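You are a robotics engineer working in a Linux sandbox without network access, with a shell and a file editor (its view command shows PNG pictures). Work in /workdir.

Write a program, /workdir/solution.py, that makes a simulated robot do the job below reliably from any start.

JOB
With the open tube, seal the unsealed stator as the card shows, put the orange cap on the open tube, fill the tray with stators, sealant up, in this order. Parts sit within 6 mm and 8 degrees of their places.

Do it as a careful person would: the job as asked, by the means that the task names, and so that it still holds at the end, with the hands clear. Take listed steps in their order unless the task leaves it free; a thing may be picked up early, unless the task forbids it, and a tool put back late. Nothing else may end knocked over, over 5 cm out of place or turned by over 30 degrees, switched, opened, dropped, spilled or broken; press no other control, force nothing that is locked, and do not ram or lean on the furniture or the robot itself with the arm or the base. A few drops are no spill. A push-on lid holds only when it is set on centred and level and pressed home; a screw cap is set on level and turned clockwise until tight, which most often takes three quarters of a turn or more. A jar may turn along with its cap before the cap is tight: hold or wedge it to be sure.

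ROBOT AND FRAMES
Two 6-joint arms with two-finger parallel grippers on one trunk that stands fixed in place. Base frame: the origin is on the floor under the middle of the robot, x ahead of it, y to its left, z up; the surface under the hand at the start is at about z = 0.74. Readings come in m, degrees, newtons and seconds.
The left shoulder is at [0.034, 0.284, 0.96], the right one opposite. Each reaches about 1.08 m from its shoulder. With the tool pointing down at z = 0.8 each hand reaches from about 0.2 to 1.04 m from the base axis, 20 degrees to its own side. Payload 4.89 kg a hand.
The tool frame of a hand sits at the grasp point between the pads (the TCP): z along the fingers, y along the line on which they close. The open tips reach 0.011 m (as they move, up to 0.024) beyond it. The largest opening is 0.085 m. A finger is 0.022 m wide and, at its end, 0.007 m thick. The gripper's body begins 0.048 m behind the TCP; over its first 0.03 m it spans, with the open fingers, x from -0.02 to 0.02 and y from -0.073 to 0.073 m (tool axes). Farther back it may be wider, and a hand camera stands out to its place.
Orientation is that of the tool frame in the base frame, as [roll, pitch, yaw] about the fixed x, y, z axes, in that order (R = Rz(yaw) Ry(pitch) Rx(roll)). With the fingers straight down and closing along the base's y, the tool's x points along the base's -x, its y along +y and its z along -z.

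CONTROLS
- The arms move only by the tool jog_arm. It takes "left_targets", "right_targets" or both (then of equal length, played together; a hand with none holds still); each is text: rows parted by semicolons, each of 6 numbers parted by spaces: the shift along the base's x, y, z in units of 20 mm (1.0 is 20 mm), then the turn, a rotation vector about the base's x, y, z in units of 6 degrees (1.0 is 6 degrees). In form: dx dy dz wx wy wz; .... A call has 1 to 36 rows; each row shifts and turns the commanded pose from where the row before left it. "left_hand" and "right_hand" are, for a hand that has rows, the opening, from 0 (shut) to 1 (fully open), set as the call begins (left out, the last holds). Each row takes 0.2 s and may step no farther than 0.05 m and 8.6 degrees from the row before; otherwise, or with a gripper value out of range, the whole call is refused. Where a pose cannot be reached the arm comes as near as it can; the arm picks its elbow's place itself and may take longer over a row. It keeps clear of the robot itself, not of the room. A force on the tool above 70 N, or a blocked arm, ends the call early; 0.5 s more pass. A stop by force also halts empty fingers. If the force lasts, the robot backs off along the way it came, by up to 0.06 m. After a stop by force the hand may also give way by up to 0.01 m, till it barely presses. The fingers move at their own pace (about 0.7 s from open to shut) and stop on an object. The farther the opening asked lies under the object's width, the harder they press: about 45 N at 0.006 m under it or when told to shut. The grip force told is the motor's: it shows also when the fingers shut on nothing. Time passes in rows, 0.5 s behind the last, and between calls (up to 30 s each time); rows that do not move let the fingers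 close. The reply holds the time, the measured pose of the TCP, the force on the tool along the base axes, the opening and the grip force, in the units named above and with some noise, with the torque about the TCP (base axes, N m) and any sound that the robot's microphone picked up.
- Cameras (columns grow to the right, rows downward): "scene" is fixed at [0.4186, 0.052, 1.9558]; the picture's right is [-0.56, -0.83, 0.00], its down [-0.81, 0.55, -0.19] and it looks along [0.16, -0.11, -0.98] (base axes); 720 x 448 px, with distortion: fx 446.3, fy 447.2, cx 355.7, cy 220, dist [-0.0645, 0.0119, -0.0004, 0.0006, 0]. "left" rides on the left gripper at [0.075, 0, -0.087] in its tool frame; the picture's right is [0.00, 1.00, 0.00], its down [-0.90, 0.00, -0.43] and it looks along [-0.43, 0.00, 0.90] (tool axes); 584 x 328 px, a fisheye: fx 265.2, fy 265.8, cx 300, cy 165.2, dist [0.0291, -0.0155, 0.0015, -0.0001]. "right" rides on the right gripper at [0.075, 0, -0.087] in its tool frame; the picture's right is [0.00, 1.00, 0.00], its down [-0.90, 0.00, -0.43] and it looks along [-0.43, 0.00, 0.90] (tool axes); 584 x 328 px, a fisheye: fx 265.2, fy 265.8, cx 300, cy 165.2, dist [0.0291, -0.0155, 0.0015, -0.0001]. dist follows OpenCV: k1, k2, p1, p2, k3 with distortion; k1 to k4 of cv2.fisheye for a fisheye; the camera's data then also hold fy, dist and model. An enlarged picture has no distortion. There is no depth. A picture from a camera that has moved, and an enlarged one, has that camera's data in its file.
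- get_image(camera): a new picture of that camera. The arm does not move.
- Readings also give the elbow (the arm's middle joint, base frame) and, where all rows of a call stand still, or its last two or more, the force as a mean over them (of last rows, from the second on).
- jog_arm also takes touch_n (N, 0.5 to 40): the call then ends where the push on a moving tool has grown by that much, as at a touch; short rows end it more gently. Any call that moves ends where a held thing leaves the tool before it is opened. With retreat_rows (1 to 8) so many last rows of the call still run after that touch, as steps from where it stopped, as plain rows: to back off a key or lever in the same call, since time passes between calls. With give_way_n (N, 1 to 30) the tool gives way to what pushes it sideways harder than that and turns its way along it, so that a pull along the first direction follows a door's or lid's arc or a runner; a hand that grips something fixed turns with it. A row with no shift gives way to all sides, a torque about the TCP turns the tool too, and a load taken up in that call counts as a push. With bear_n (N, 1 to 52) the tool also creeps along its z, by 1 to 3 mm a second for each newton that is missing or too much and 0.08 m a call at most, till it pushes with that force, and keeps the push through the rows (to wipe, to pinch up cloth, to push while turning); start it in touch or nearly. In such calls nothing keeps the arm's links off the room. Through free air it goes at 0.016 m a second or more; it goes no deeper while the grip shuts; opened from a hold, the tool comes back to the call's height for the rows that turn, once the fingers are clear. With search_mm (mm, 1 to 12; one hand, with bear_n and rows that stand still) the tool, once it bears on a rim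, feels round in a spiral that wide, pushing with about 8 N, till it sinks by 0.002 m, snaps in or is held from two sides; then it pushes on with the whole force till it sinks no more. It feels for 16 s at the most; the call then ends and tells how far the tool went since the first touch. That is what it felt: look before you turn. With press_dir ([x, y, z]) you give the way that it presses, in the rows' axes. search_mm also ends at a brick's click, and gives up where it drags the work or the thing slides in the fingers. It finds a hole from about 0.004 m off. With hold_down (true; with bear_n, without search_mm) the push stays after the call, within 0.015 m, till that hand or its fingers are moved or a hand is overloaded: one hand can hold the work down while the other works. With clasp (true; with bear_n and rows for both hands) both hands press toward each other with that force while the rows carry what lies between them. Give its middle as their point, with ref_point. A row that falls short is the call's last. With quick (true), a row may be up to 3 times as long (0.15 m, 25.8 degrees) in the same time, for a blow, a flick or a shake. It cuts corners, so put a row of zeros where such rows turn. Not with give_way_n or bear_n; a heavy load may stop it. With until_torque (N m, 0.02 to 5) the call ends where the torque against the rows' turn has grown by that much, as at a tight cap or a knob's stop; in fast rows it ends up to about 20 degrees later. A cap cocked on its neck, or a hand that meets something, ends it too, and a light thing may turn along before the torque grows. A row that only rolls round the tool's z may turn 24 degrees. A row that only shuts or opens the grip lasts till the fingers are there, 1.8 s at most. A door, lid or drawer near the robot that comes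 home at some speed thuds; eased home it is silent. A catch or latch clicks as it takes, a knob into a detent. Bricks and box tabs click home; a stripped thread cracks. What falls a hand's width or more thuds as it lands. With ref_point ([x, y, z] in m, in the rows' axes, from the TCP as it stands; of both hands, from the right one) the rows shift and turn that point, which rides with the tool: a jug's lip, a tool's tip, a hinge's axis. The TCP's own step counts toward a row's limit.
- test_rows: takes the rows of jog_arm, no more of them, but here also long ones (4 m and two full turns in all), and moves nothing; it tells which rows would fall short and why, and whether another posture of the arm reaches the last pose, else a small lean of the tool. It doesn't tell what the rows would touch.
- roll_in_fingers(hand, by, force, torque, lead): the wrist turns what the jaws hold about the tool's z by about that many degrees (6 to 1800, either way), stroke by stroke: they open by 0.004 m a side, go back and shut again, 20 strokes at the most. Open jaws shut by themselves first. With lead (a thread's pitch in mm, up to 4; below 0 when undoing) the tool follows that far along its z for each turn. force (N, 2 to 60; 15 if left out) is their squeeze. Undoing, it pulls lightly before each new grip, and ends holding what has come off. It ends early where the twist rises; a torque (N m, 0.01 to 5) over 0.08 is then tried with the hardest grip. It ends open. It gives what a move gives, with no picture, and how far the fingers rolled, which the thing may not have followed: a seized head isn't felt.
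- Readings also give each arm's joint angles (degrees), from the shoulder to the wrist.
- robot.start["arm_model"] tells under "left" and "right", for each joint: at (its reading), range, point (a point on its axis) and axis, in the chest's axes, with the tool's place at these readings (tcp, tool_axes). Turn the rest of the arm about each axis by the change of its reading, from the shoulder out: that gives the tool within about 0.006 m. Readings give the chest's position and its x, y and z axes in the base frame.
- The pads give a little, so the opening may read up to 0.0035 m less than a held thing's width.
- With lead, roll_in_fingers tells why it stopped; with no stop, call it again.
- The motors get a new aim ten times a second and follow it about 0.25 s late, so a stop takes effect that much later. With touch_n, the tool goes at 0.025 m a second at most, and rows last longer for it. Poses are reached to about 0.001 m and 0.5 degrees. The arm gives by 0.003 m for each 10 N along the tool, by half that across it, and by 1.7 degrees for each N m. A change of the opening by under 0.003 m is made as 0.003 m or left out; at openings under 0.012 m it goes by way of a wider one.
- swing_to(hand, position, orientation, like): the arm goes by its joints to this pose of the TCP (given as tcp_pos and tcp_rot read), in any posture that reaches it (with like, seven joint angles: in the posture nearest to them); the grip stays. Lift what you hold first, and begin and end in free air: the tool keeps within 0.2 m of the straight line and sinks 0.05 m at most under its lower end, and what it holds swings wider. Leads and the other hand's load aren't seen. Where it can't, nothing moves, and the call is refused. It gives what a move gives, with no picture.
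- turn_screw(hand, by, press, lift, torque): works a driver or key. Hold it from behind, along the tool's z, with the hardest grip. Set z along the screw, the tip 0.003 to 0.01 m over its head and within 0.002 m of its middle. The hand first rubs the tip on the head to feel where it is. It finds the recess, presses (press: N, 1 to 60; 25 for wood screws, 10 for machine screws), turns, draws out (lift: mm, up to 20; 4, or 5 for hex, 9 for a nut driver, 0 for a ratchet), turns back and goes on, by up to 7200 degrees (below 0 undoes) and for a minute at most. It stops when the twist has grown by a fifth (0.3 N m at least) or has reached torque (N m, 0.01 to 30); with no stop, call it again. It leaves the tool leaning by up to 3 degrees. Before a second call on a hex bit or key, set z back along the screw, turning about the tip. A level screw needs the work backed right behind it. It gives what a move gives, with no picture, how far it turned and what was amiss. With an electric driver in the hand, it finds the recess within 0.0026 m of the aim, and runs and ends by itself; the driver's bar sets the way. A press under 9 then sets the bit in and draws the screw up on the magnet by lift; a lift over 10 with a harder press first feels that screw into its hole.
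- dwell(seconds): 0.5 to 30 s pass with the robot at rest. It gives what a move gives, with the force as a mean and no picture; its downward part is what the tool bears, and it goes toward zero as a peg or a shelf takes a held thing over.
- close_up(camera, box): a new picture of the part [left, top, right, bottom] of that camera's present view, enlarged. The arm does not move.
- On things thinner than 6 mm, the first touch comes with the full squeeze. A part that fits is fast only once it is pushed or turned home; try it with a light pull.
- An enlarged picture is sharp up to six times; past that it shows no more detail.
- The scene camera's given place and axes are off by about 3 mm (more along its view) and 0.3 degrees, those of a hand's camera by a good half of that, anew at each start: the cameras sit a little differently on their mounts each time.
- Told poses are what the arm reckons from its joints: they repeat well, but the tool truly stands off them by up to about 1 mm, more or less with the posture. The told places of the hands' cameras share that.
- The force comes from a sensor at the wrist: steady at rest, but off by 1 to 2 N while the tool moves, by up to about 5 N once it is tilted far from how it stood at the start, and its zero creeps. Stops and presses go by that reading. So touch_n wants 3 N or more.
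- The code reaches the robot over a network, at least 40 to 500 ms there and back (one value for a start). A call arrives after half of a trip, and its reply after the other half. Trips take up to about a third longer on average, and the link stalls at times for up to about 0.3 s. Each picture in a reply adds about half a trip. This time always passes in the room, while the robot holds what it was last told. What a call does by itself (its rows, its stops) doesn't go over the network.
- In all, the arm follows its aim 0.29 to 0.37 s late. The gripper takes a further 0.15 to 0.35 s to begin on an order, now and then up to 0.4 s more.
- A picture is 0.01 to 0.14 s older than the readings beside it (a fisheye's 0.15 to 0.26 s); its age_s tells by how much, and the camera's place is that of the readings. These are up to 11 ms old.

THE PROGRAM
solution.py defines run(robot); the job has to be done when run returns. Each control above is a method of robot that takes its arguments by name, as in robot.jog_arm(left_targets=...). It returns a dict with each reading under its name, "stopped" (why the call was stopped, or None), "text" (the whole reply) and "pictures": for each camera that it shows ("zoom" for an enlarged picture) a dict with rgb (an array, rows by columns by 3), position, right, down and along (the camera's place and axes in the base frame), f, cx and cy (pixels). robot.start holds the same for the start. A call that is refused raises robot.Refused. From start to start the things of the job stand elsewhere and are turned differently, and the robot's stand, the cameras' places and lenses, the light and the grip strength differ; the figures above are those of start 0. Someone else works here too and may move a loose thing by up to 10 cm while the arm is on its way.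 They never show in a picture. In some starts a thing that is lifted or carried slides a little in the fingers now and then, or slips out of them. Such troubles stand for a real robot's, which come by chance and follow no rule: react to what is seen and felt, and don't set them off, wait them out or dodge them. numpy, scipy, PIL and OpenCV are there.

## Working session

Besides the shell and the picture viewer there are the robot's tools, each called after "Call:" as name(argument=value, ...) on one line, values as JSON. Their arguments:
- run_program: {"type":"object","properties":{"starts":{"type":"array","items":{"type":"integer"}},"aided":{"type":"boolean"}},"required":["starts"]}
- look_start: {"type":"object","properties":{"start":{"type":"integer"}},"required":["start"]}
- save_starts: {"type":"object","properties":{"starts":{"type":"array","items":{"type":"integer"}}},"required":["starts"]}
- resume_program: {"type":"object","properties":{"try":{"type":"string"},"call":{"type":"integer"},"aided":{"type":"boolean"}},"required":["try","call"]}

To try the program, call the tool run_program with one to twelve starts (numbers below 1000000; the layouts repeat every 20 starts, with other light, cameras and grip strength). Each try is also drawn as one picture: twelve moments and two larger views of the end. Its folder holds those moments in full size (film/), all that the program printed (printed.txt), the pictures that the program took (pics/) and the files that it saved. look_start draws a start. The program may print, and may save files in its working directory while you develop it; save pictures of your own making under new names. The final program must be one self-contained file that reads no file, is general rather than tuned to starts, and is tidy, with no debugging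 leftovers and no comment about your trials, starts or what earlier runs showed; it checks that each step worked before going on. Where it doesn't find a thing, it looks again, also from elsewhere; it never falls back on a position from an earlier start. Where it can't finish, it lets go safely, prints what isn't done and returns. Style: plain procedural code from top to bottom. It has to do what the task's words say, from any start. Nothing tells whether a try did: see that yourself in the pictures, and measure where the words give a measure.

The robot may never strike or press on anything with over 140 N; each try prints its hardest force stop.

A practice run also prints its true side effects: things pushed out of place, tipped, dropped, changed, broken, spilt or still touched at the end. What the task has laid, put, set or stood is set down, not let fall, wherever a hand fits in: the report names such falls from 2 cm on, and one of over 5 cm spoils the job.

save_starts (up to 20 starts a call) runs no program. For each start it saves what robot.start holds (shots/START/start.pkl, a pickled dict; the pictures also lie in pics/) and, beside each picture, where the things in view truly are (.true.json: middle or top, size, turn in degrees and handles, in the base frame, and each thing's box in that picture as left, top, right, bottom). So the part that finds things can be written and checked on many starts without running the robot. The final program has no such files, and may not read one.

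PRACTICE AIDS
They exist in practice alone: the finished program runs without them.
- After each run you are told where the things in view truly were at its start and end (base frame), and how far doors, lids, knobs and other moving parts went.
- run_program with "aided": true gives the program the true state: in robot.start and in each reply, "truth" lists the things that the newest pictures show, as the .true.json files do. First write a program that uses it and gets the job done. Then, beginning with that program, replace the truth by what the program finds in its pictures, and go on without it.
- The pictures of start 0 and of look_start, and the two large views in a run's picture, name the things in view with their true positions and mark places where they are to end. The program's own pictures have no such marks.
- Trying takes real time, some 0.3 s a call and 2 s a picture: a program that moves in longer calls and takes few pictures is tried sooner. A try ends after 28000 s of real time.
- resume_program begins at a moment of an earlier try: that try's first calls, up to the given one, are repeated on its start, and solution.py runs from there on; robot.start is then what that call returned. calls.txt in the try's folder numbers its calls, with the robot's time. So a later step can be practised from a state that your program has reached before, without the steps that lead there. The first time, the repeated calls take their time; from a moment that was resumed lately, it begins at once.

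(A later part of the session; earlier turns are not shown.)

```bash
cd /workdir && cat dev/build.sh && wc -l dev/parts/*.py && cat dev/parts/p1.py dev/parts/p2a.py
```

```text
#!/bin/sh
cd /workdir; cat dev/parts/p1.py dev/parts/p2?.py dev/parts/p3?.py "$@" > solution.py; python3 -c "import ast;ast.parse(open('solution.py').read())"; wc -l solution.py
  156 dev/parts/p1.py
  131 dev/parts/p2a.py
   77 dev/parts/p2b.py
  131 dev/parts/p2c.py
  140 dev/parts/p3a.py
  256 dev/parts/p3b.py
  139 dev/parts/p3c.py
  150 dev/parts/p3d.py
 1180 total
"""Seal the bare stator's eight joints, cap the tube, and fill the tray with twelve stators."""
from types import SimpleNamespace

import cv2
import numpy as np
from scipy.spatial.transform import Rotation

UP = np.array([0.0, 0.0, 1.0])
STILL = "0 0 0 0 0 0"
OPEN = 0.085
BASES = {"left": np.array([0.06, 0.42]), "right": np.array([0.06, -0.42])}
MOUNT = np.array([0.075, 0.0, -0.087])  # a hand's camera in its tool frame
WRIST = 0.242  # from the TCP back to the middle of the wrist
TABLE = 0.74
TRAY = np.array([0.1865, 0.226, 0.027])  # half length, half width and height of its outline
POCKETS = np.array([[x, y, 0.001] for x in (-0.12, 0, 0.12) for y in (-0.165, -0.055, 0.055, 0.165)])
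# The card's red spots: radius (mm), angle from the tape, and the height (mm) at which a bead takes.
JOINTS = [(22.6, 160.0, 22.6), (22.6, 204.8, 22.6), (20.6, -33.9, 24.5), (20.6, 38.8, 24.5),
          (20.6, 60.8, 24.5), (22.0, 140.5, 22.2), (22.0, 228.0, 22.2), (22.0, 183.3, 22.2)]
BEAD = 27  # cubic millimetres that cover a joint
FLOW = 7.5  # cubic millimetres that a short squeeze gives for each newton past the tube's firmness

NECK, WAIST = 0.034, 0.0785  # from the tube's tip to where it may be held
DABBING = (70, -56)  # the bearing of the tube's tail and the elevation of its nozzle

world = SimpleNamespace()


# Geometry

def heading(angle):
    return np.array([np.cos(np.radians(angle)), np.sin(np.radians(angle)), 0.0])


def bearing(vector):
    return np.degrees(np.arctan2(vector[1], vector[0]))


def wrap(angle, around=0.0):
    return around + (angle - around + 180) % 360 - 180


def apart(one, other):
    """Distance as seen from above."""
    return np.linalg.norm(np.asarray(one)[..., :2] - np.asarray(other)[..., :2], axis=-1)


def at_height(place, height):
    return np.r_[place[:2], height]


def attitude(yaw, tilt):
    """Tool axes: fingers down and leaning toward the bearing yaw by tilt, with the camera behind them."""
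    return Rotation.from_euler("ZY", [yaw, 180 - tilt], degrees=True).as_matrix()


# Arms

def reading(hand, name):
    return np.array(world.readings[f"{hand}_{name}"], float)


def tool(hand):
    axes = Rotation.from_euler("xyz", reading(hand, "tcp_rot"), degrees=True).as_matrix()
    return reading(hand, "tcp_pos"), axes


def stance(hand):
    """Yaw and tilt of the tool; the yaw counts whole turns of the wrist."""
    axes, joints = tool(hand)[1], reading(hand, "joint angles")
    twist = joints[6] - joints[0] if hand == "left" else joints[0] - joints[6]
    yaw = wrap(bearing(axes[:, 1]) - 90, twist)
    return yaw, np.degrees(np.arctan2(axes[:, 2] @ heading(yaw), -axes[2, 2]))


def holds(hand):
    return reading(hand, "gripper_force") > 2.5 and reading(hand, "width") > 0.005


def jog(hand, rows, opening=None, **guards):
    """Play the rows; tell whether they ran to their end."""
    if opening is not None:
        guards[f"{hand}_hand"] = float(np.clip(opening / OPEN, 0, 1))
    world.readings = world.robot.jog_arm(**{f"{hand}_targets": ";".join(rows)}, **guards)
    return not world.readings["stopped"]


def row(shift, turn=(0.0, 0.0, 0.0)):
    return " ".join(f"{value:.5f}" for value in np.r_[np.divide(shift, 0.02), np.degrees(turn) / 6])


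def wall_margin(hand, place, yaw, tilt):
    """How much nearer to the wall on the right the forearm and the camera might come."""
    axes = attitude(yaw, tilt)
    wrist = place - WRIST * axes[:, 2]
    way = bearing(wrist[:2] - BASES[hand]) - np.degrees(np.arcsin(min(0.134 / apart(wrist, BASES[hand]), 1)))
    forearm = wrist + 0.19 * heading(way - 90) - 0.1 * heading(way)
    return min(forearm[1], (place + axes @ MOUNT)[1] - 0.02) - world.wall - 0.025


def move(hand, place, yaw=None, tilt=None, opening=None, step=0.035, **guards):
    """Take the TCP to a place, straight unless the wall is near, and let it settle; tell whether it got there."""
    start, axes = tool(hand)
    first = np.array(stance(hand))
    last = np.array([first[0] if yaw is None else yaw, first[1] if tilt is None else tilt])
    count = int(max(np.linalg.norm(place - start) / step, np.linalg.norm(last - first) / 7)) + 1
    places, stances = np.linspace(start, place, count + 1), np.linspace(first, last, count + 1)
    margins = np.array([wall_margin(hand, point, *angles) for point, angles in zip(places, stances)])
    places[:, 1] += np.maximum(min(0, margins[0], margins[-1]) - margins, 0)
    rows = []
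    for shift, angles in zip(np.diff(places, axis=0), stances[1:]):
        following = attitude(*angles)
        rows.append(row(shift, Rotation.from_matrix(following @ axes.T).as_rotvec()))
        axes = following
    rows += [STILL] * 2
    ran = all(jog(hand, rows[i:i + 36], opening, **guards) for i in range(0, len(rows), 36))
    return ran and np.linalg.norm(tool(hand)[0] - place) < 0.005


def lower(hand, place, force=4):
    """Go the last bit slowly, stopping at a touch."""
    return move(hand, place, step=0.005, touch_n=force)


def rise(hand, height):
    tcp = tool(hand)[0]
    return tcp[2] > height or move(hand, at_height(tcp, height))


def grip(hand, opening):
    """Set the opening; tell whether something is held."""
    jog(hand, [STILL], opening)
    return holds(hand)


def pause(seconds):
    world.readings = world.robot.dwell(seconds=seconds)


def park(hand):
    rise(hand, TABLE + 0.13)
    move(hand, np.array([0.42, 0.5 if hand == "left" else world.wall + 0.27, TABLE + 0.34]), 0, 0, OPEN)


# Pictures

def project(view, points):
    """Pixels at which a picture shows points of the base frame."""
    x, y, z = np.moveaxis((points - view["position"]) @ view["axes"], -1, 0)
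    radius = np.hypot(x, y) + 1e-12
    if view.get("model") == "fisheye":
        angle = np.arctan2(radius, z)
        scale = angle * np.polyval([*view["dist"][::-1], 1], angle ** 2) / radius
    else:
        scale = 1 / np.maximum(z, 1e-6)
    return np.stack([view["f"] * x * scale + view["cx"], view.get("fy", view["f"]) * y * scale + view["cy"]], -1)


def develop(picture):
    """A picture with its camera's axes and its three channels, all free of the exposure."""
    red, green, blue = np.moveaxis(picture["rgb"].astype(np.float32) + 8, -1, 0)
    return dict(picture, position=np.array(picture["position"], float),
                axes=np.column_stack([picture["right"], picture["down"], picture["along"]]),
                light=np.log(red + green + blue), yellow=np.log((red + green) / 2 / blue), orange=np.log(red / green))


def photo(hand, place=None, radius=None):
    """A picture from a hand's camera, whole or enlarged around a place."""
    tcp, axes = tool(hand)
    if place is None:
        picture = world.robot.get_image(camera=hand)["pictures"][hand]
    else:
        lens, local = world.lens[hand], (place - tcp) @ axes
        half = np.clip(lens["f"] * radius / np.linalg.norm(local - MOUNT), 24, 150)
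        middle = np.clip(project(lens, local), half, np.subtract(lens["light"].shape[::-1], half))
        box = [int(edge) for edge in np.r_[middle - half, middle + half]]
        picture = world.robot.close_up(camera=hand, box=box)["pictures"]["zoom"]
    view = develop(picture)
    view["position"] += axes @ world.mount_error[hand]
    return view


def look_down(hand, spot, tilt=-25):
    """A wide view from high over a spot, or from as near to that as the arm reaches."""
    sideways = (-0.1, 0.55) if hand == "left" else (world.wall + 0.25, 0.05)
    eye = np.array([np.clip(spot[0], 0.42, 0.75), np.clip(spot[1], *sideways), TABLE + 0.43])
    tcp = eye - attitude(0, tilt) @ MOUNT
    stretch = (tcp - WRIST * attitude(0, tilt)[:, 2])[:2] - BASES[hand]
    tcp[:2] -= stretch * max(0, 1 - 0.8 / np.linalg.norm(stretch))
    rise(hand, TABLE + 0.12)
    move(hand, tcp, 0, tilt)
    return photo(hand)


def outlooks(hand, spot):
    """Wide views of a spot, each from somewhere else."""
    for shift in ((0.05, 0), (0.2, 0.08), (-0.05, -0.15), (-0.05, 0.18), (0.25, -0.18), (0.3, 0.25)):
        yield look_down(hand, spot[:2] + shift)


def sample(view, channel, points, blur=0.0):
    """A channel's values at points of the base frame, smoothed over blur; NaN outside the picture."""
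    image = view[channel]
    sigma = blur * view["f"] / np.linalg.norm(points.reshape(-1, 3)[0] - view["position"])
    if sigma > 0.4:
        image = cv2.GaussianBlur(image, (0, 0), sigma)
    pixels = project(view, points).astype(np.float32).reshape(-1, points.shape[-2], 2)
    return cv2.remap(image, pixels, None, cv2.INTER_LINEAR, borderValue=np.nan).reshape(points.shape[:-1])


def polar(radius, angle, height):
    """Points in metres, from radii and heights in millimetres and angles in degrees."""
    radius, angle, height = np.broadcast_arrays(radius, np.radians(angle), height)
    return np.stack([radius * np.cos(angle), radius * np.sin(angle), height], -1).reshape(-1, 3) / 1000


def unit(vectors):
    return vectors / np.linalg.norm(vectors, axis=-1, keepdims=True)


def frame(poses, eye=None):
    """Axes of a thing. A pose is x, y, z, then the yaw and the lean about the base's x and y.

    A round thing's pose ends with its axis instead: that is its z, and its x faces the eye.
    """
    if eye is not None:
        along = unit(poses[..., 3:])
        sideways = unit(np.cross(along, eye - poses[..., :3]))
        return np.stack([np.cross(sideways, along), sideways, along], -1)
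    lean = Rotation.from_rotvec(np.radians(poses[..., [4, 5, 5]] * [1, 1, 0]))
    return (lean * Rotation.from_rotvec(np.radians(poses[..., 3:4]) * UP)).as_matrix()


def placed(poses, points, eye=None):
    return poses[..., None, :3] + points @ np.swapaxes(frame(poses, eye), -1, -2)


def likeness(views, model, poses, scale):
    """How well the pictures show a model at each pose, from -1 to 1.

    A model lists pairs of points, the first higher than the second in a channel by about some contrast.
    """
    total = weights = 0.0
    for channel, high, low, contrast, weight in model(1000 * scale):
        for view in views:
            points = placed(poses, np.vstack([high, low]), view["position"] if model in ROUND else None)
            values = sample(view, channel, points, scale / 2)
            steps = np.nan_to_num(values[..., :len(high)] - values[..., len(high):]) / contrast
            total = total + weight * np.mean(steps / (1 + np.abs(steps)), -1)
            weights += weight
    return total / weights


def scatter(centre, reach, count):
    """Poses strewn evenly around one."""
    return centre + np.multiply(reach, np.random.default_rng(0).uniform(-1, 1, (count, len(centre))))


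def fit(views, model, seeds, spread, scale, finest, count=300):
    """Breed the best poses, in ever smaller steps and ever finer detail; give the best and its likeness."""
    dice = np.random.default_rng(0)
    poses, spread = np.atleast_2d(seeds), np.array(spread, float)
    for _ in range(16):
        poses = poses[np.argsort(-likeness(views, model, poses, scale))[:count // 15]]
        parents, aunts, uncles = poses[dice.integers(len(poses), size=(3, count))]
        poses = np.vstack([poses, parents + 0.5 * (aunts - uncles) * dice.integers(2, size=(count, 1))
                           + spread * dice.normal(size=parents.shape) * dice.random((count, 1))])
        if model in ROUND:
            poses[:, 3:] = unit(poses[:, 3:])
        spread, scale = spread * 0.8, max(finest, scale * 0.8)
    scores = likeness(views, model, poses, finest)
    return poses[np.argmax(scores)], scores.max()


def plan(centre, reach, cells):
    """A level square of points."""
    steps = np.linspace(-reach, reach, cells)
    return centre + np.stack(np.meshgrid(steps, steps, 0, indexing="ij"), -1)[:, :, 0]


def patches(view, centre, reach, level):
    """Points and area of each patch on a level square that is yellower than the bench by that much."""
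    grid = plan(centre, reach, 500)
    mask = np.nan_to_num(sample(view, "yellow", grid), nan=-9) > np.median(view["yellow"]) + level
    count, labels = cv2.connectedComponents(mask.astype(np.uint8))
    points, labels = grid[mask], labels[mask]
    return [(points[labels == label], np.sum(labels == label) * (reach / 250) ** 2) for label in range(1, count)]
```

```bash
cd /workdir && cat dev/parts/p2b.py dev/parts/p2c.py
```

```text
# What the things look like; gap is the fineness of detail in millimetres

def blot_model(gap):
    """A stator from afar: a dark disc with a yellow tape."""
    around, tape = np.arange(0, 360, 10), np.linspace(-14, 14, 5)
    return [("light", polar(45 + gap, around, 13), polar(33, around, 20), 0.5, min(1.5, gap / 2)),
            ("yellow", polar(33, tape, 25 - tape ** 2 / 50), polar(33, tape + 180, 25), 0.5, 1)]


def on_poles(along, across, height):
    """Points on each of the seven poles without tape."""
    along, across = np.broadcast_arrays(along, across)
    angles = np.degrees(np.arctan2(across, along)) + np.arange(45, 360, 45)[:, None]
    return polar(np.hypot(along, across), angles, height)


def stator_model(gap):
    """A stator from near: also the hub's bright ring, the poles' shoes, and their pale squares with a dot in each."""
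    twice, (x, y) = np.arange(0, 720, 15), np.array([[1, 0, -1, 0], [0, 1, 0, -1]])
    beside = 14.9 + np.where(twice < 360, -1, 1) * (0.8 + 1.4 * gap)
    pairs = [("light", polar(14.9 + gap / 4, twice, 21), polar(beside, twice, 21), 0.5, 1),
             ("light", on_poles(37, [-14, 14], 20), on_poles(37, [-8, 8], 20), 0.5, 1),
             ("light", on_poles(40.7 + gap, [-5, 0, 5], 25), on_poles(38, [-5, 0, 5], 25), 0.5, 1),
             ("light", on_poles(31.3 + 1.8 * x, 1.8 * y, 23.6), on_poles(31.3, np.zeros(4), 23.6), 0.3, 1.5),
             ("light", on_poles(31.3 + 2 * x, 2 * y, 23.6), on_poles(31.3 + 3.5 * x, 3.5 * y, 23.6), 0.3, 1.5)]
    return blot_model(gap) + pairs[:5 if gap < 1.5 else 3]


def tray_model(gap):
    """The clear tray is yellower than the bench, most so along its rim."""
    runs = np.linspace(-0.95, 0.95, 25)
    rim = np.array([point for side in (-1, 1) for run in runs for point in ([side, run, 1], [run, side, 1])])
    outward = np.trunc(rim) * [1, 1, 0] * (1 + gap) / 1000
    return [("yellow", rim * TRAY - outward, rim * TRAY + outward, 0.05, 1)]


def flanks(radii, heights, offset):
    return polar(np.maximum(np.tile(radii, 2) + offset, 0), np.repeat([90, -90], len(radii)), np.tile(heights, 2))


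def nozzle_model(gap):
    """The tube's dark cone, from the drop at its tip to the white neck."""
    run, front = np.linspace(4, 34, 16), np.linspace(-45, 45, 5)
    radii = 1.08 + 0.1125 * run
    return [("light", flanks(radii, run, 0.2 + gap), flanks(radii, run, -0.2 - gap), 0.5, 2),
            ("light", polar(5.2 + gap, front, 38.2 + gap), polar(5, front, 37.9 - gap), 0.5, 1)]


def stripes(runs):
    return np.array([[3, across, run] for run in runs for across in (-11, -7, 7, 11)]) / 1000


def body_edges(runs, offset):
    return flanks(np.interp(runs, [55, 138], [13, 19.3]), runs, offset)


def tube_model(gap):
    """Also the black band between the pale label and the pale tail, and the outline of all three."""
    band, pale, wide = np.r_[116:133:5], np.r_[58:105:9, 142:168:8], gap + 0.5
    return nozzle_model(gap) + [
        ("light", stripes([111 - wide, 136.5 + wide]), stripes([111 + wide, 136.5 - wide]), 0.3, 2),
        ("light", stripes([58, 62, 106, 143, 153, 163]), stripes(np.r_[116:132:3]), 0.3, 2),
        ("light", body_edges(band, wide), body_edges(band, -wide), 0.3, 1.5),
        ("light", body_edges(pale, -wide), body_edges(pale, wide), 0.1, 3)]


def cap_model(gap):
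    """The orange cap, from its mouth up."""
    run, front = np.r_[np.linspace(1.5, 7, 6), np.linspace(12, 38, 8)], np.linspace(-60, 60, 7)
    radii = np.where(run < 9, 7, np.interp(run, [9, 40], [5.75, 3.5]))
    return [("yellow", flanks(radii, run, -0.2 - gap), flanks(radii, run, 0.2 + gap), 0.5, 2),
            ("yellow", polar(7, front, 0.2 + gap), polar(7, front, -0.2 - gap), 0.5, 1)]


ROUND = (nozzle_model, tube_model, cap_model)


# Finding things in pictures

def fit_stator(view, guess, reach, rise=0.0, lean=0.0):
    """The pose of the stator near a guess, and its likeness."""
    seeds = scatter(np.r_[guess[:3], 0, 0, 0], [reach, reach, rise, 180, lean, lean], 20000 if lean else 4000)
    spread = np.array([0.003, 0.003, min(rise, 0.005), 15, min(lean, 8), min(lean, 8)])
    pose, _ = fit([view], stator_model, seeds, spread, 0.003, 0.0003, 600)
    return fit([view], stator_model, pose, spread / 4, 0.0005, 0.0003)


def flat_fit(view, pose):
    """The pose of a stator that lies flat very near a known pose, and its likeness."""
    seeds = scatter(np.r_[at_height(pose, TABLE), pose[3], 0, 0], [0.004, 0.004, 0, 6, 0, 0], 1500)
    return fit([view], stator_model, seeds, [0.001, 0.001, 0, 2, 0, 0], 0.0008, 0.0003)


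def free_fit(view, pose):
    """A stator's pose refined in all six of its freedoms, and its likeness."""
    return fit([view], stator_model, pose, [0.001, 0.001, 0.003, 2, 3, 3], 0.001, 0.0003)


def sight_stator(view, guess, reach):
    """The pose and likeness of a stator near a guess: flat on the bench, unless it clearly is raised or leans."""
    flat = fit_stator(view, at_height(guess, TABLE), reach)
    best = free_fit(view, flat[0])
    for height, steepest in ((0.034, 20), (0.018, 40), (0.025, 60)):
        if best[1] < 0.47:
            raised = fit_stator(view, at_height(guess, TABLE + height), 0.035, 0.012, steepest)
            best = raised if raised[1] > best[1] else best
    return flat if flat[1] > best[1] - 0.05 else best


def hub(pose):
    return placed(pose, 0.021 * UP[None])[0]


def lean(pose):
    return np.hypot(pose[4], pose[5])


def bare_joints(view, pose):
    """How many of a stator's joints still shine."""
    around = plan(np.zeros(3), 0.001, 5).reshape(-1, 3)
    radii, angles, _ = np.transpose(JOINTS)
    joints = sample(view, "light", placed(pose, polar(radii, angles, 22.5))[:, None] + around)
    plastic = sample(view, "light", placed(pose, polar(23, [85, 95, 245, 255], 21))[:, None] + around)
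    return np.sum(np.median(joints, 1) > np.median(plastic) + 0.7)


def change(before, after, joint):
    """The share of a joint's near surroundings that looks different in the second picture."""
    rings = joint + polar(np.r_[0.5:3.6:0.5, 10:17][:, None], np.arange(0, 360, 10), 0)
    near, far = np.split(sample(after, "light", rings, 0.0003) - sample(before, "light", rings, 0.0003), 2)
    return np.mean(np.abs(near - np.nanmedian(far)) > 0.12)


def fit_tray(view, guess):
    seeds = scatter(np.r_[guess[:2], TABLE, 0, 0, 0], [0.16, 0.16, 0, 30, 0, 0], 10000)
    return fit([view], tray_model, seeds, [0.01, 0.01, 0, 3, 0, 0], 0.015, 0.0015)


def yellow_spots(view, level):
    found = patches(view, at_height(view["position"], TABLE + 0.02), 0.45, level)
    return [points.mean(0) for points, area in found if 30e-6 < area < 1200e-6]


def spot_stators(view):
    """Places in a wide view where a tape may belong to a stator, each with its likeness."""
    found = []
    for tape in yellow_spots(view, 0.7):
        seeds = [np.r_[at_height(tape - 0.033 * heading(yaw), TABLE), yaw, 0, 0] for yaw in range(0, 360, 10)]
        pose, score = fit([view], blot_model, seeds, [0.004, 0.004, 0, 8, 0, 0], 0.005, 0.004, 60)
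        found.append((pose[:3], score))
    return found


def lying(tip, yaw, lift=0.0):
    """The pose of a tube on the bench with its tail toward yaw."""
    return np.r_[at_height(tip, TABLE + 0.0193 + lift), heading(yaw) - 0.105 * UP]


def spot_tubes(view, guess):
    """The pose and likeness of what is most like a lying tube in each square around a guess, the best first."""
    found = []
    for centre in plan(guess[:3] + WAIST * guess[3:], 0.16, 5).reshape(-1, 3):
        seeds = [lying(middle[:3] - 0.1 * heading(middle[3]), middle[3], middle[2])
                 for middle in scatter(np.r_[centre[:2], 0.01, 0], [0.045, 0.045, 0.01, 180], 20000)]
        found.append(fit([view], tube_model, seeds, [0.003, 0.003, 0.003, 0.02, 0.02, 0], 0.005, 0.002))
    return sorted(found, key=lambda sighting: -sighting[1])


def fit_tube(views, guess):
    """The pose and likeness of the tube near a guess, even if it rests on something."""
    seeds = scatter(guess, [0.02, 0.02, 0.02, 0.12, 0.12, 0.25], 20000)
    pose, _ = fit(views, tube_model, seeds, [0.003, 0.003, 0.005, 0.03, 0.03, 0.06], 0.004, 0.001, 600)
    return fit(views, tube_model, pose, [0.001, 0.001, 0.003, 0.01, 0.01, 0.04], 0.001, 0.0005)


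def spot_caps(view, guess, reach):
    """The points of each orange patch that has a cap's size, the nearest to the guess first."""
    found = [points for points, area in patches(view, at_height(guess, TABLE + 0.01), reach, 0.5)
             if 70e-6 < area < 900e-6
             and 0.26 < np.median(sample(view, "orange", points[:, None])) - np.median(view["orange"]) < 0.6]
    return sorted(found, key=lambda points: apart(points.mean(0), guess))


def spot_wall(view):
    """The y at which the bench ends at the wall on the right, and how clearly the colour changes there."""
    below = view["position"] + 0.25 * view["axes"][:, 2]
    grid = plan(at_height(below - [0, 0.35, 0], TABLE), 0.3, 301)[75:-75]
    steps = 0.0
    for channel in ("yellow", "orange"):
        values = sample(view, channel, grid, 0.002)
        steps = steps + np.abs(np.median(np.nan_to_num(values[:, 6:] - values[:, :-6]), 0))
    return grid[0, 3 + np.argmax(steps), 1], steps.max()


def bead_volume(view, pose):
    """Cubic millimetres of the round bead at the nozzle's tip."""
    radii, sinks, sides = (values.reshape(-1, 1) for values in np.meshgrid(
        np.arange(0.8, 3.5, 0.04), np.linspace(-1.5, 0.7, 31), np.linspace(-0.5, 0.5, 7)))
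    arc = np.radians(np.linspace(-110, 110, 23))
    brightness = []
    for reach in (radii + 0.2, radii - 0.2):
        across, along = sides + reach * np.sin(arc), radii * sinks - reach * np.cos(arc)
        points = placed(pose, polar(across, 90, along), view["position"]).reshape(len(radii), -1, 3)
        brightness.append(sample(view, "light", points, 0.00005))
    best = np.argmax(np.mean(np.minimum(np.nan_to_num(brightness[0] - brightness[1]), 0.6), 1))
    return 4.19 * radii[best, 0] ** 3
```

```bash
cd /workdir && cat dev/parts/p3a.py dev/parts/p3b.py
```

```text
# Getting to know the place

def get_bearings(robot):
    """Note how the cameras sit on the hands, and find the wall, the tray and the row of things before it."""
    world.robot, world.readings = robot, robot.start
    world.lens, world.mount_error, world.seated = {}, {}, set()
    for hand in BASES:
        view, (tcp, axes) = develop(robot.start["pictures"][hand]), tool(hand)
        world.lens[hand] = dict(view, position=(view["position"] - tcp) @ axes, axes=axes.T @ view["axes"])
        world.mount_error[hand] = np.zeros(3)
    world.wall, clearness = spot_wall(develop(robot.start["pictures"]["right"]))
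    for tilt in (-10, -25):
        if clearness < 0.05:
            move("right", tool("right")[0] + 0.04 * UP, 0, tilt)
            world.wall, clearness = spot_wall(photo("right"))
    if clearness < 0.05:
        raise RuntimeError("the end of the bench was not found")
    world.tray = np.r_[(tool("left")[0] + tool("right")[0]) / 2 + [0.1, 0, 0], 0, 0, 0]
    park("left")
    see_tray("right")


def see_tray(hand):
    """Find where the tray stands now; give the wide view."""
    side = 1 if hand == "left" else -1
    for shift in ((-0.08, 0.1), (-0.08, 0.1), (0, 0), (-0.16, 0.04), (0.06, 0.16), (-0.1, -0.1)):
        guess = world.tray
        view = look_down(hand, guess[:2] + np.multiply(shift, [1, side]), -12)
        pose, score = fit_tray(view, guess)
        if score > 0.27:
            world.tray = pose
            if apart(pose, guess) < 0.06:
                return view
    raise RuntimeError("the tray was not found")


def on_tray(place, margin):
    return np.all(np.abs((place - world.tray[:3]) @ frame(world.tray))[:2] < TRAY[:2] + margin)


def strain(hand, place, yaw, tilt):
    """How ill a stance suits a place: by the arm's reach and twist, the wall, and the card behind the tray."""
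    wrist = place - WRIST * attitude(yaw, tilt)[:, 2]
    twist = abs(yaw - bearing(wrist[:2] - BASES[hand]))
    excess = [apart(wrist, BASES[hand]) - 0.88, -3 * wall_margin(hand, place, yaw, tilt),
              wrist[0] - world.tray[0] - 0.16, (twist - 135) / 500, (tilt - 20) / 200]
    return 1000 * np.maximum(excess, 0).sum() + abs(tilt) + tilt / 10 + twist / 30


def pocket_stance(hand, pocket, tilt):
    """Strain, yaw and lowest TCP height for a pocket; fingers go deeper where they lie toward other pockets."""
    options = []
    for turn in (-90, 0, 90):
        roomy = abs(POCKETS[pocket, 0 if turn else 1]) < 0.1
        yaw, height = world.tray[3] + turn, TABLE + (0.0365 if roomy else 0.0435) + 0.00017 * abs(tilt)
        options.append((strain(hand, placed(world.tray, POCKETS)[pocket], yaw, tilt) + 5 * (not roomy), yaw, height))
    return min(options)


def plan_grasp(hand, pose, others=(), pocket=None):
    """Yaw and tilt for taking a stator, and the tilt at which the hand will then hold it level."""
    normal = frame(pose)[:, 2] if lean(pose) > 8 else UP
    yaws = (bearing(normal), bearing(-normal)) if lean(pose) > 8 else range(-135, 136, 15)
    skews = {skew: abs(skew) if pocket is None else pocket_stance(hand, pocket, skew)[0] for skew in range(-33, 25, 3)}
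    options = []
    for yaw in yaws:
        square = np.degrees(np.arctan2(-normal @ heading(yaw), normal[2]))
        bother = abs(yaw - stance(hand)[0]) / 20
        for finger in hub(pose) + np.outer([-0.047, 0.047], heading(yaw + 90)):
            bother += sum(2000 * max(0, 0.058 - apart(finger, other)) for other in others)
            bother += 10 * sum(on_tray(finger, margin) for margin in (0.005, 0.012, 0.02))
        options += [(strain(hand, hub(pose), yaw, square + skew) + cost + bother, yaw, square + skew, skew)
                    for skew, cost in skews.items()]
    return min(options)[1:]


def inspect(hand, place, others=(), pocket=None):
    """Hover over a stator and look closely; give its pose and the picture, or None for a pose."""
    pose = np.r_[at_height(place, TABLE), 0, 0, 0]
    for _ in range(3):
        yaw, tilt, _ = plan_grasp(hand, pose, others, pocket)
        move(hand, hub(pose) - 0.11 * attitude(yaw, tilt)[:, 2], yaw, tilt, OPEN)
        view, guess = photo(hand, hub(pose), 0.075), pose
        pose, score = sight_stator(view, guess, 0.03)
        if score > 0.42 and apart(hub(pose), hub(guess)) < 0.02 and apart(pose[4:], guess[4:]) < 10:
            return pose, view
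        if score < 0.23:
            break
    return None, view


def find_stator(guess, wanted):
    """With the right hand, the pose of the stator nearest to a guess whose close picture is as wanted."""
    tried = []
    for view in outlooks("right", guess):
        places = [place for place, score in spot_stators(view) if score > 0.45 and apart(place, guess) < 0.25]
        for place in sorted(places, key=lambda place: apart(place, guess)):
            if all(apart(place, other) > 0.02 for other in tried):
                pose, close = inspect("right", place)
                if pose is not None and wanted(close, pose):
                    return pose
                if pose is not None:
                    tried.append(pose)
    raise RuntimeError("the unsealed stator was not found")


def calibrate(hand, pose):
    """Correct a camera's place on its hand by three looks at a stator on the bench; tell whether they agree."""
    equations, targets = [], []
    for yaw in (-90, 0, 90):
        move(hand, hub(pose) + 0.11 * UP, yaw, 0)
        view = photo(hand, hub(pose), 0.05)
        found, score = free_fit(view, fit_stator(view, at_height(pose, TABLE), 0.01)[0])
        if score < 0.5:
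            return False
        equations.append(np.hstack([tool(hand)[1], -np.eye(3)[:, :2]]))
        targets.append((TABLE + 0.021) * UP - hub(found))
    equations, targets = np.vstack(equations), np.concatenate(targets)
    solution = np.linalg.lstsq(equations, targets, rcond=None)[0]
    if np.abs(equations @ solution - targets).max() > 0.002:
        return False
    world.mount_error[hand] += solution[:3]
    pose[:2] = solution[3:]
    return True


def find_unsealed():
    """Find the stator with bare joints, and calibrate both cameras on it."""
    pose, waiting = world.tray - [0.28, 0, 0, 0, 0, 0], ["right", "left"]
    for _ in range(4):
        pose = find_stator(pose, lambda view, found: bare_joints(view, found) >= 3)
        if "right" in waiting and calibrate("right", pose):
            waiting.remove("right")
        park("right")
        if "right" not in waiting and calibrate("left", pose):
            return pose
        park("left")
    raise RuntimeError("the cameras could not be calibrated")


# The tube

def tail_yaw(pose):
    return bearing(pose[3:])


def waist(pose):
    return pose[:3] + WAIST * pose[3:]


def nozzle():
    """The pose of the tube in the left hand: its tip, and the way to its tail."""
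    tcp, axes = tool("left")
    return np.r_[tcp + axes @ world.held[:3], axes @ world.held[3:]]


def note_nozzle(pose):
    tcp, axes = tool("left")
    world.held = np.r_[(pose[:3] - tcp) @ axes, unit(pose[3:]) @ axes]


def point_nozzle(tip, yaw, elevation, **how):
    """Take the held tube's tip to a place, with its tail toward yaw and its nozzle raised by the elevation."""
    tilt = np.degrees(np.arctan2(-world.held[3], -world.held[5])) - 90 - elevation
    return move("left", tip - attitude(yaw, tilt) @ world.held[:3], yaw, tilt, **how) and holds("left")


def watch(place):
    """Aim the right camera at a place from the side."""
    move("right", place + 0.233 * (UP - heading(130)) - attitude(130, 20) @ MOUNT, 130, 20)


def glance(guess):
    """The nozzle's pose at a guess's height and the volume of its bead, by the left camera; or two Nones."""
    view = photo("left", guess[:3] + 0.018 * guess[3:], 0.032)
    seeds = scatter(guess, [0.008, 0.008, 0, 0.1, 0.1, 0], 3000)
    pose, score = fit([view], nozzle_model, seeds, [0.001, 0.001, 0, 0.01, 0.01, 0], 0.001, 0.0002)
    return (pose, bead_volume(view, pose)) if score > 0.33 else (None, None)


def see_nozzle(shift=0.0):
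    """Measure the held nozzle with both cameras, the right one's place mended by a shift; give its bead, or None."""
    guess = nozzle()
    views = [photo(hand, guess[:3] + 0.018 * guess[3:], 0.035) for hand in BASES]
    views[1]["position"] += shift
    seeds = scatter(guess, [0.008, 0.008, 0.008, 0.15, 0.15, 0.15], 10000)
    pose, score = fit(views, nozzle_model, seeds, [0.001, 0.001, 0.001, 0.02, 0.02, 0.02], 0.002, 0.0002, 600)
    if score < 0.33:
        return None
    note_nozzle(pose)
    return bead_volume(views[0], pose)


def square_grasp(pose, run, side):
    """TCP, yaw and tilt that hold a tube so far from its tip; side is -1 for a hand turned the other way round."""
    yaw, tilt = bearing(side * pose[3:]), side * np.degrees(np.arcsin(pose[5]))
    return pose[:3] + run * pose[3:] - 0.0165 * attitude(yaw, tilt)[:, 2], yaw, tilt


def easy_side(pose):
    return 1 if abs(tail_yaw(pose)) < 110 else -1


def find_tube():
    """The pose of the tube, from two places close above it."""
    park("right")
    for view in outlooks("left", waist(world.tube)):
        tried = []
        for pose, score in spot_tubes(view, world.tube):
            if score > 0.42 and len(tried) < 3 and all(apart(pose, other) > 0.02 for other in tried):
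                tried.append(pose)
                yaw, views = bearing(easy_side(pose) * pose[3:]), []
                for shift in np.outer([-0.04, 0.04], heading(yaw + 90)):
                    move("left", at_height(waist(pose) + shift, TABLE + 0.18), yaw, 0, 0.042)
                    views.append(photo("left", waist(pose), 0.11))
                pose, score = fit_tube(views, pose)
                if score > 0.43:
                    return pose
    raise RuntimeError("the tube was not found")


def fetch_tube(pose):
    """Take the tube from wherever it has fallen, by its neck or else its body, and lay it where it was at first."""
    world.tube = pose
    for run, opening in ((NECK, 0.019), (WAIST, 0.037)):
        (tcp, *taken), (home, *laid) = (square_grasp(tube, run, easy_side(pose)) for tube in (pose, world.tube_home))
        height = max(TABLE + 0.075, tcp[2] + 0.04)
        if move("left", at_height(tcp, height), *taken, opening):
            lower("left", tcp)
        if np.linalg.norm(tool("left")[0] - tcp) < 0.004:
            held = grip("left", 0.009) if run == NECK else lift_tube()
            if held and rise("left", height) and move("left", at_height(home, height), *laid):
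                lower("left", home, 3)
                world.tube = world.tube_home
            grip("left", opening)
            break
        rise("left", height)
    rise("left", TABLE + 0.12)


def locate_tube(hemmed):
    """The pose of the tube lying free at its place; it is fetched there first if it is not."""
    for _ in range(8):
        pose = find_tube()
        if world.tube_home is None:
            world.tube_home = lying(pose, tail_yaw(pose))
            world.tube_home[0] -= max(0, waist(pose)[0] - (world.tray[0] - TRAY[0] - 0.05))
        astray = apart(waist(pose), waist(world.tube_home)) > 0.02 or pose[3:] @ world.tube_home[3:] < 0.98
        if not (hemmed or astray or waist(pose)[2] > TABLE + 0.016):
            return pose
        fetch_tube(pose)
        hemmed = False
    raise RuntimeError("the tube could not be fetched")


def straddle_tube(tilt):
    """Bring the open left fingers around the lying tube's body at this tilt; give the volume of its bead."""
    bumps = 0
    for _ in range(12):
        close = bumps < 2 and np.linalg.norm(tool("left")[0] - waist(world.tube)) < 0.03
        pose, volume = glance(world.tube) if close else (None, None)
        if pose is None:
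            grip("left", 0.042)
            pose, bumps = locate_tube(bumps == 2), 0
        yaw = tail_yaw(pose)
        world.tube = lying(pose, yaw)
        depth, lift = 0.0145 + max(0, tilt) / 1e4, max(0, -tilt) / 1.2e4
        tcp = waist(world.tube) - depth * attitude(yaw, tilt)[:, 2] + lift * UP
        if volume is None:
            move("left", tcp + 0.04 * UP, yaw, tilt)
        elif np.linalg.norm(tool("left")[0] - tcp) < 0.0025 and np.allclose(stance("left"), (yaw, tilt), atol=3):
            note_nozzle(world.tube)
            return volume
        move("left", tcp, yaw, tilt, step=0.005, touch_n=4)
        bumps += tool("left")[0][2] > tcp[2] + 0.0025
    raise RuntimeError("the tube could not be reached")


def close_on_tube(wanted, least=0.0024):
    """Close on the tube with about the wanted force; give the force felt, and learn how far the tube gives.

    The jaws would dent it on their way to an opening just under its width, so they are always asked for less.
    """
    opening = world.girth - max(0.001 + wanted * world.give, least)
    grip("left", opening)
    force = reading("left", "gripper_force")
    if 2.5 < force < 25:
        world.girth = reading("left", "width")
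        world.give = 0.3 * world.give + 0.7 * (world.girth - opening - 0.001) / force
    else:
        world.girth = max(world.girth - 0.001, 0.027)
    return force


def lift_tube():
    """Lift the straddled tube in a grip too light to make it flow; tell whether it is held."""
    for attempt in range(10):
        if 5 < close_on_tube(7, 0.0024 - 0.0001 * min(attempt, 3)) < 9.3 + 0.15 * attempt:
            return rise("left", tool("left")[0][2] + 0.03) and holds("left")
        grip("left", 0.036)
    return False


def lay_tube():
    """Lay the tube, if it is still held, where it was at first, and open the fingers."""
    tip, yaw = world.tube_home[:3], tail_yaw(world.tube_home)
    if holds("left") and point_nozzle(tip + 0.03 * UP, yaw, 6):
        point_nozzle(tip, yaw, 6, step=0.004, touch_n=3)
    world.tube = lying(nozzle(), tail_yaw(nozzle()))
    grip("left", 0.042)


# Sealing

def draw_bead():
    """Squeeze the lying tube in pulses until a bead for one joint hangs at its tip."""
    volume = straddle_tube(-40)
    for _ in range(12):
        if volume > BEAD:
            return
        force = close_on_tube(world.firmness + (1.3 * BEAD - volume) / FLOW)
        grip("left", 0.036)
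        before, volume = volume, straddle_tube(-40)
        firmness = force - (volume - before) / FLOW
        if force < 25 and (volume - before > 4 or firmness > world.firmness):
            world.firmness = np.clip((world.firmness + firmness) / 2, 7, 15)
    raise RuntimeError("no sealant comes out")


def touch_joint(joint):
    """Ease the tip down from over a joint and back; tell whether the pictures show a bead on the joint."""
    before = photo("left", joint, 0.016)
    for height in (0.009, 0.006, 0.0045, 0.0035, 0.0026, 0.0018, 0.0011, 0.0005, 0.0):
        jog("left", [row((joint + height * UP - nozzle()[:3]) * [0.5, 0.5, 0.85])])
    pause(2)
    held = point_nozzle(joint + 0.016 * UP, *DABBING)
    return held and change(before, photo("left", joint, 0.016), joint) > 0.45


def dab(stator, witnessed, joint):
    """Set the held tube's bead on a joint; give how far that counts as sealing it, or None if the stator has moved.

    A bead that has left the nozzle but does not show, as among its neighbours, counts by half.
    """
    track = world.tube_home[:3] + np.outer(np.arange(0, 0.17, 0.01), world.tube_home[3:])
    station = at_height(min(track, key=lambda place: abs(apart(place, stator) - 0.1)), TABLE + 0.04)
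    volume = point_nozzle(station, *DABBING) and see_nozzle((stator - witnessed)[:3])
    if not (volume and volume > 0.7 * BEAD and point_nozzle(joint + 0.016 * UP, *DABBING)):
        return 0
    found, score = flat_fit(photo("right", hub(stator), 0.045), witnessed)
    if score < 0.3 or apart(found, witnessed) > 0.0015 or abs(wrap(found[3] - witnessed[3])) > 3:
        point_nozzle(station, *DABBING)
        return None
    shows = touch_joint(joint)
    left_over = glance(nozzle())[1] if point_nozzle(station, *DABBING) else None
    if left_over is None:
        return 1 if shows else 0
    return (volume - left_over > 0.65 * BEAD) * (1 if shows else 0.5)


def seal_joints(stator, bare):
    """Put a bead on each joint in the list and strike it off; stop early if the stator has moved."""
    watched = hub(stator)
    watch(watched)
    move("left", hub(stator) + 0.039 * heading(DABBING[0]) + 0.098 * UP, DABBING[0], 22)
    sightings = [flat_fit(photo(hand, hub(stator), 0.045), stator) for hand in BASES]
    (stator, _), (witnessed, _) = sightings
    misses = sealed = 0
    while bare and misses < 4 and min(score for _, score in sightings) > 0.3:
        draw_bead()
        watch(watched)
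        joint = placed(stator, polar(*bare[0]))[0] - 0.0005 * misses * UP
        gain = lift_tube() and dab(stator, witnessed, joint)
        lay_tube()
        if gain is None:
            return
        misses, sealed = misses + 1, sealed + gain
        if sealed >= 1:
            bare.pop(0)
            misses = sealed = 0


def seal_stator():
    world.stator = find_unsealed()
    world.tube, world.tube_home = lying(world.stator[:3] + [0, 0.1, 0], 90), None
    world.girth, world.give, world.firmness = 0.0293, 0.00017, 10.3
    bare = list(JOINTS)
    for _ in range(8):
        seal_joints(world.stator, bare)
        park("left")
        if not bare:
            return
        world.stator = find_stator(world.stator, lambda view, found: True)
    raise RuntimeError(f"{len(bare)} joints are still bare")
```

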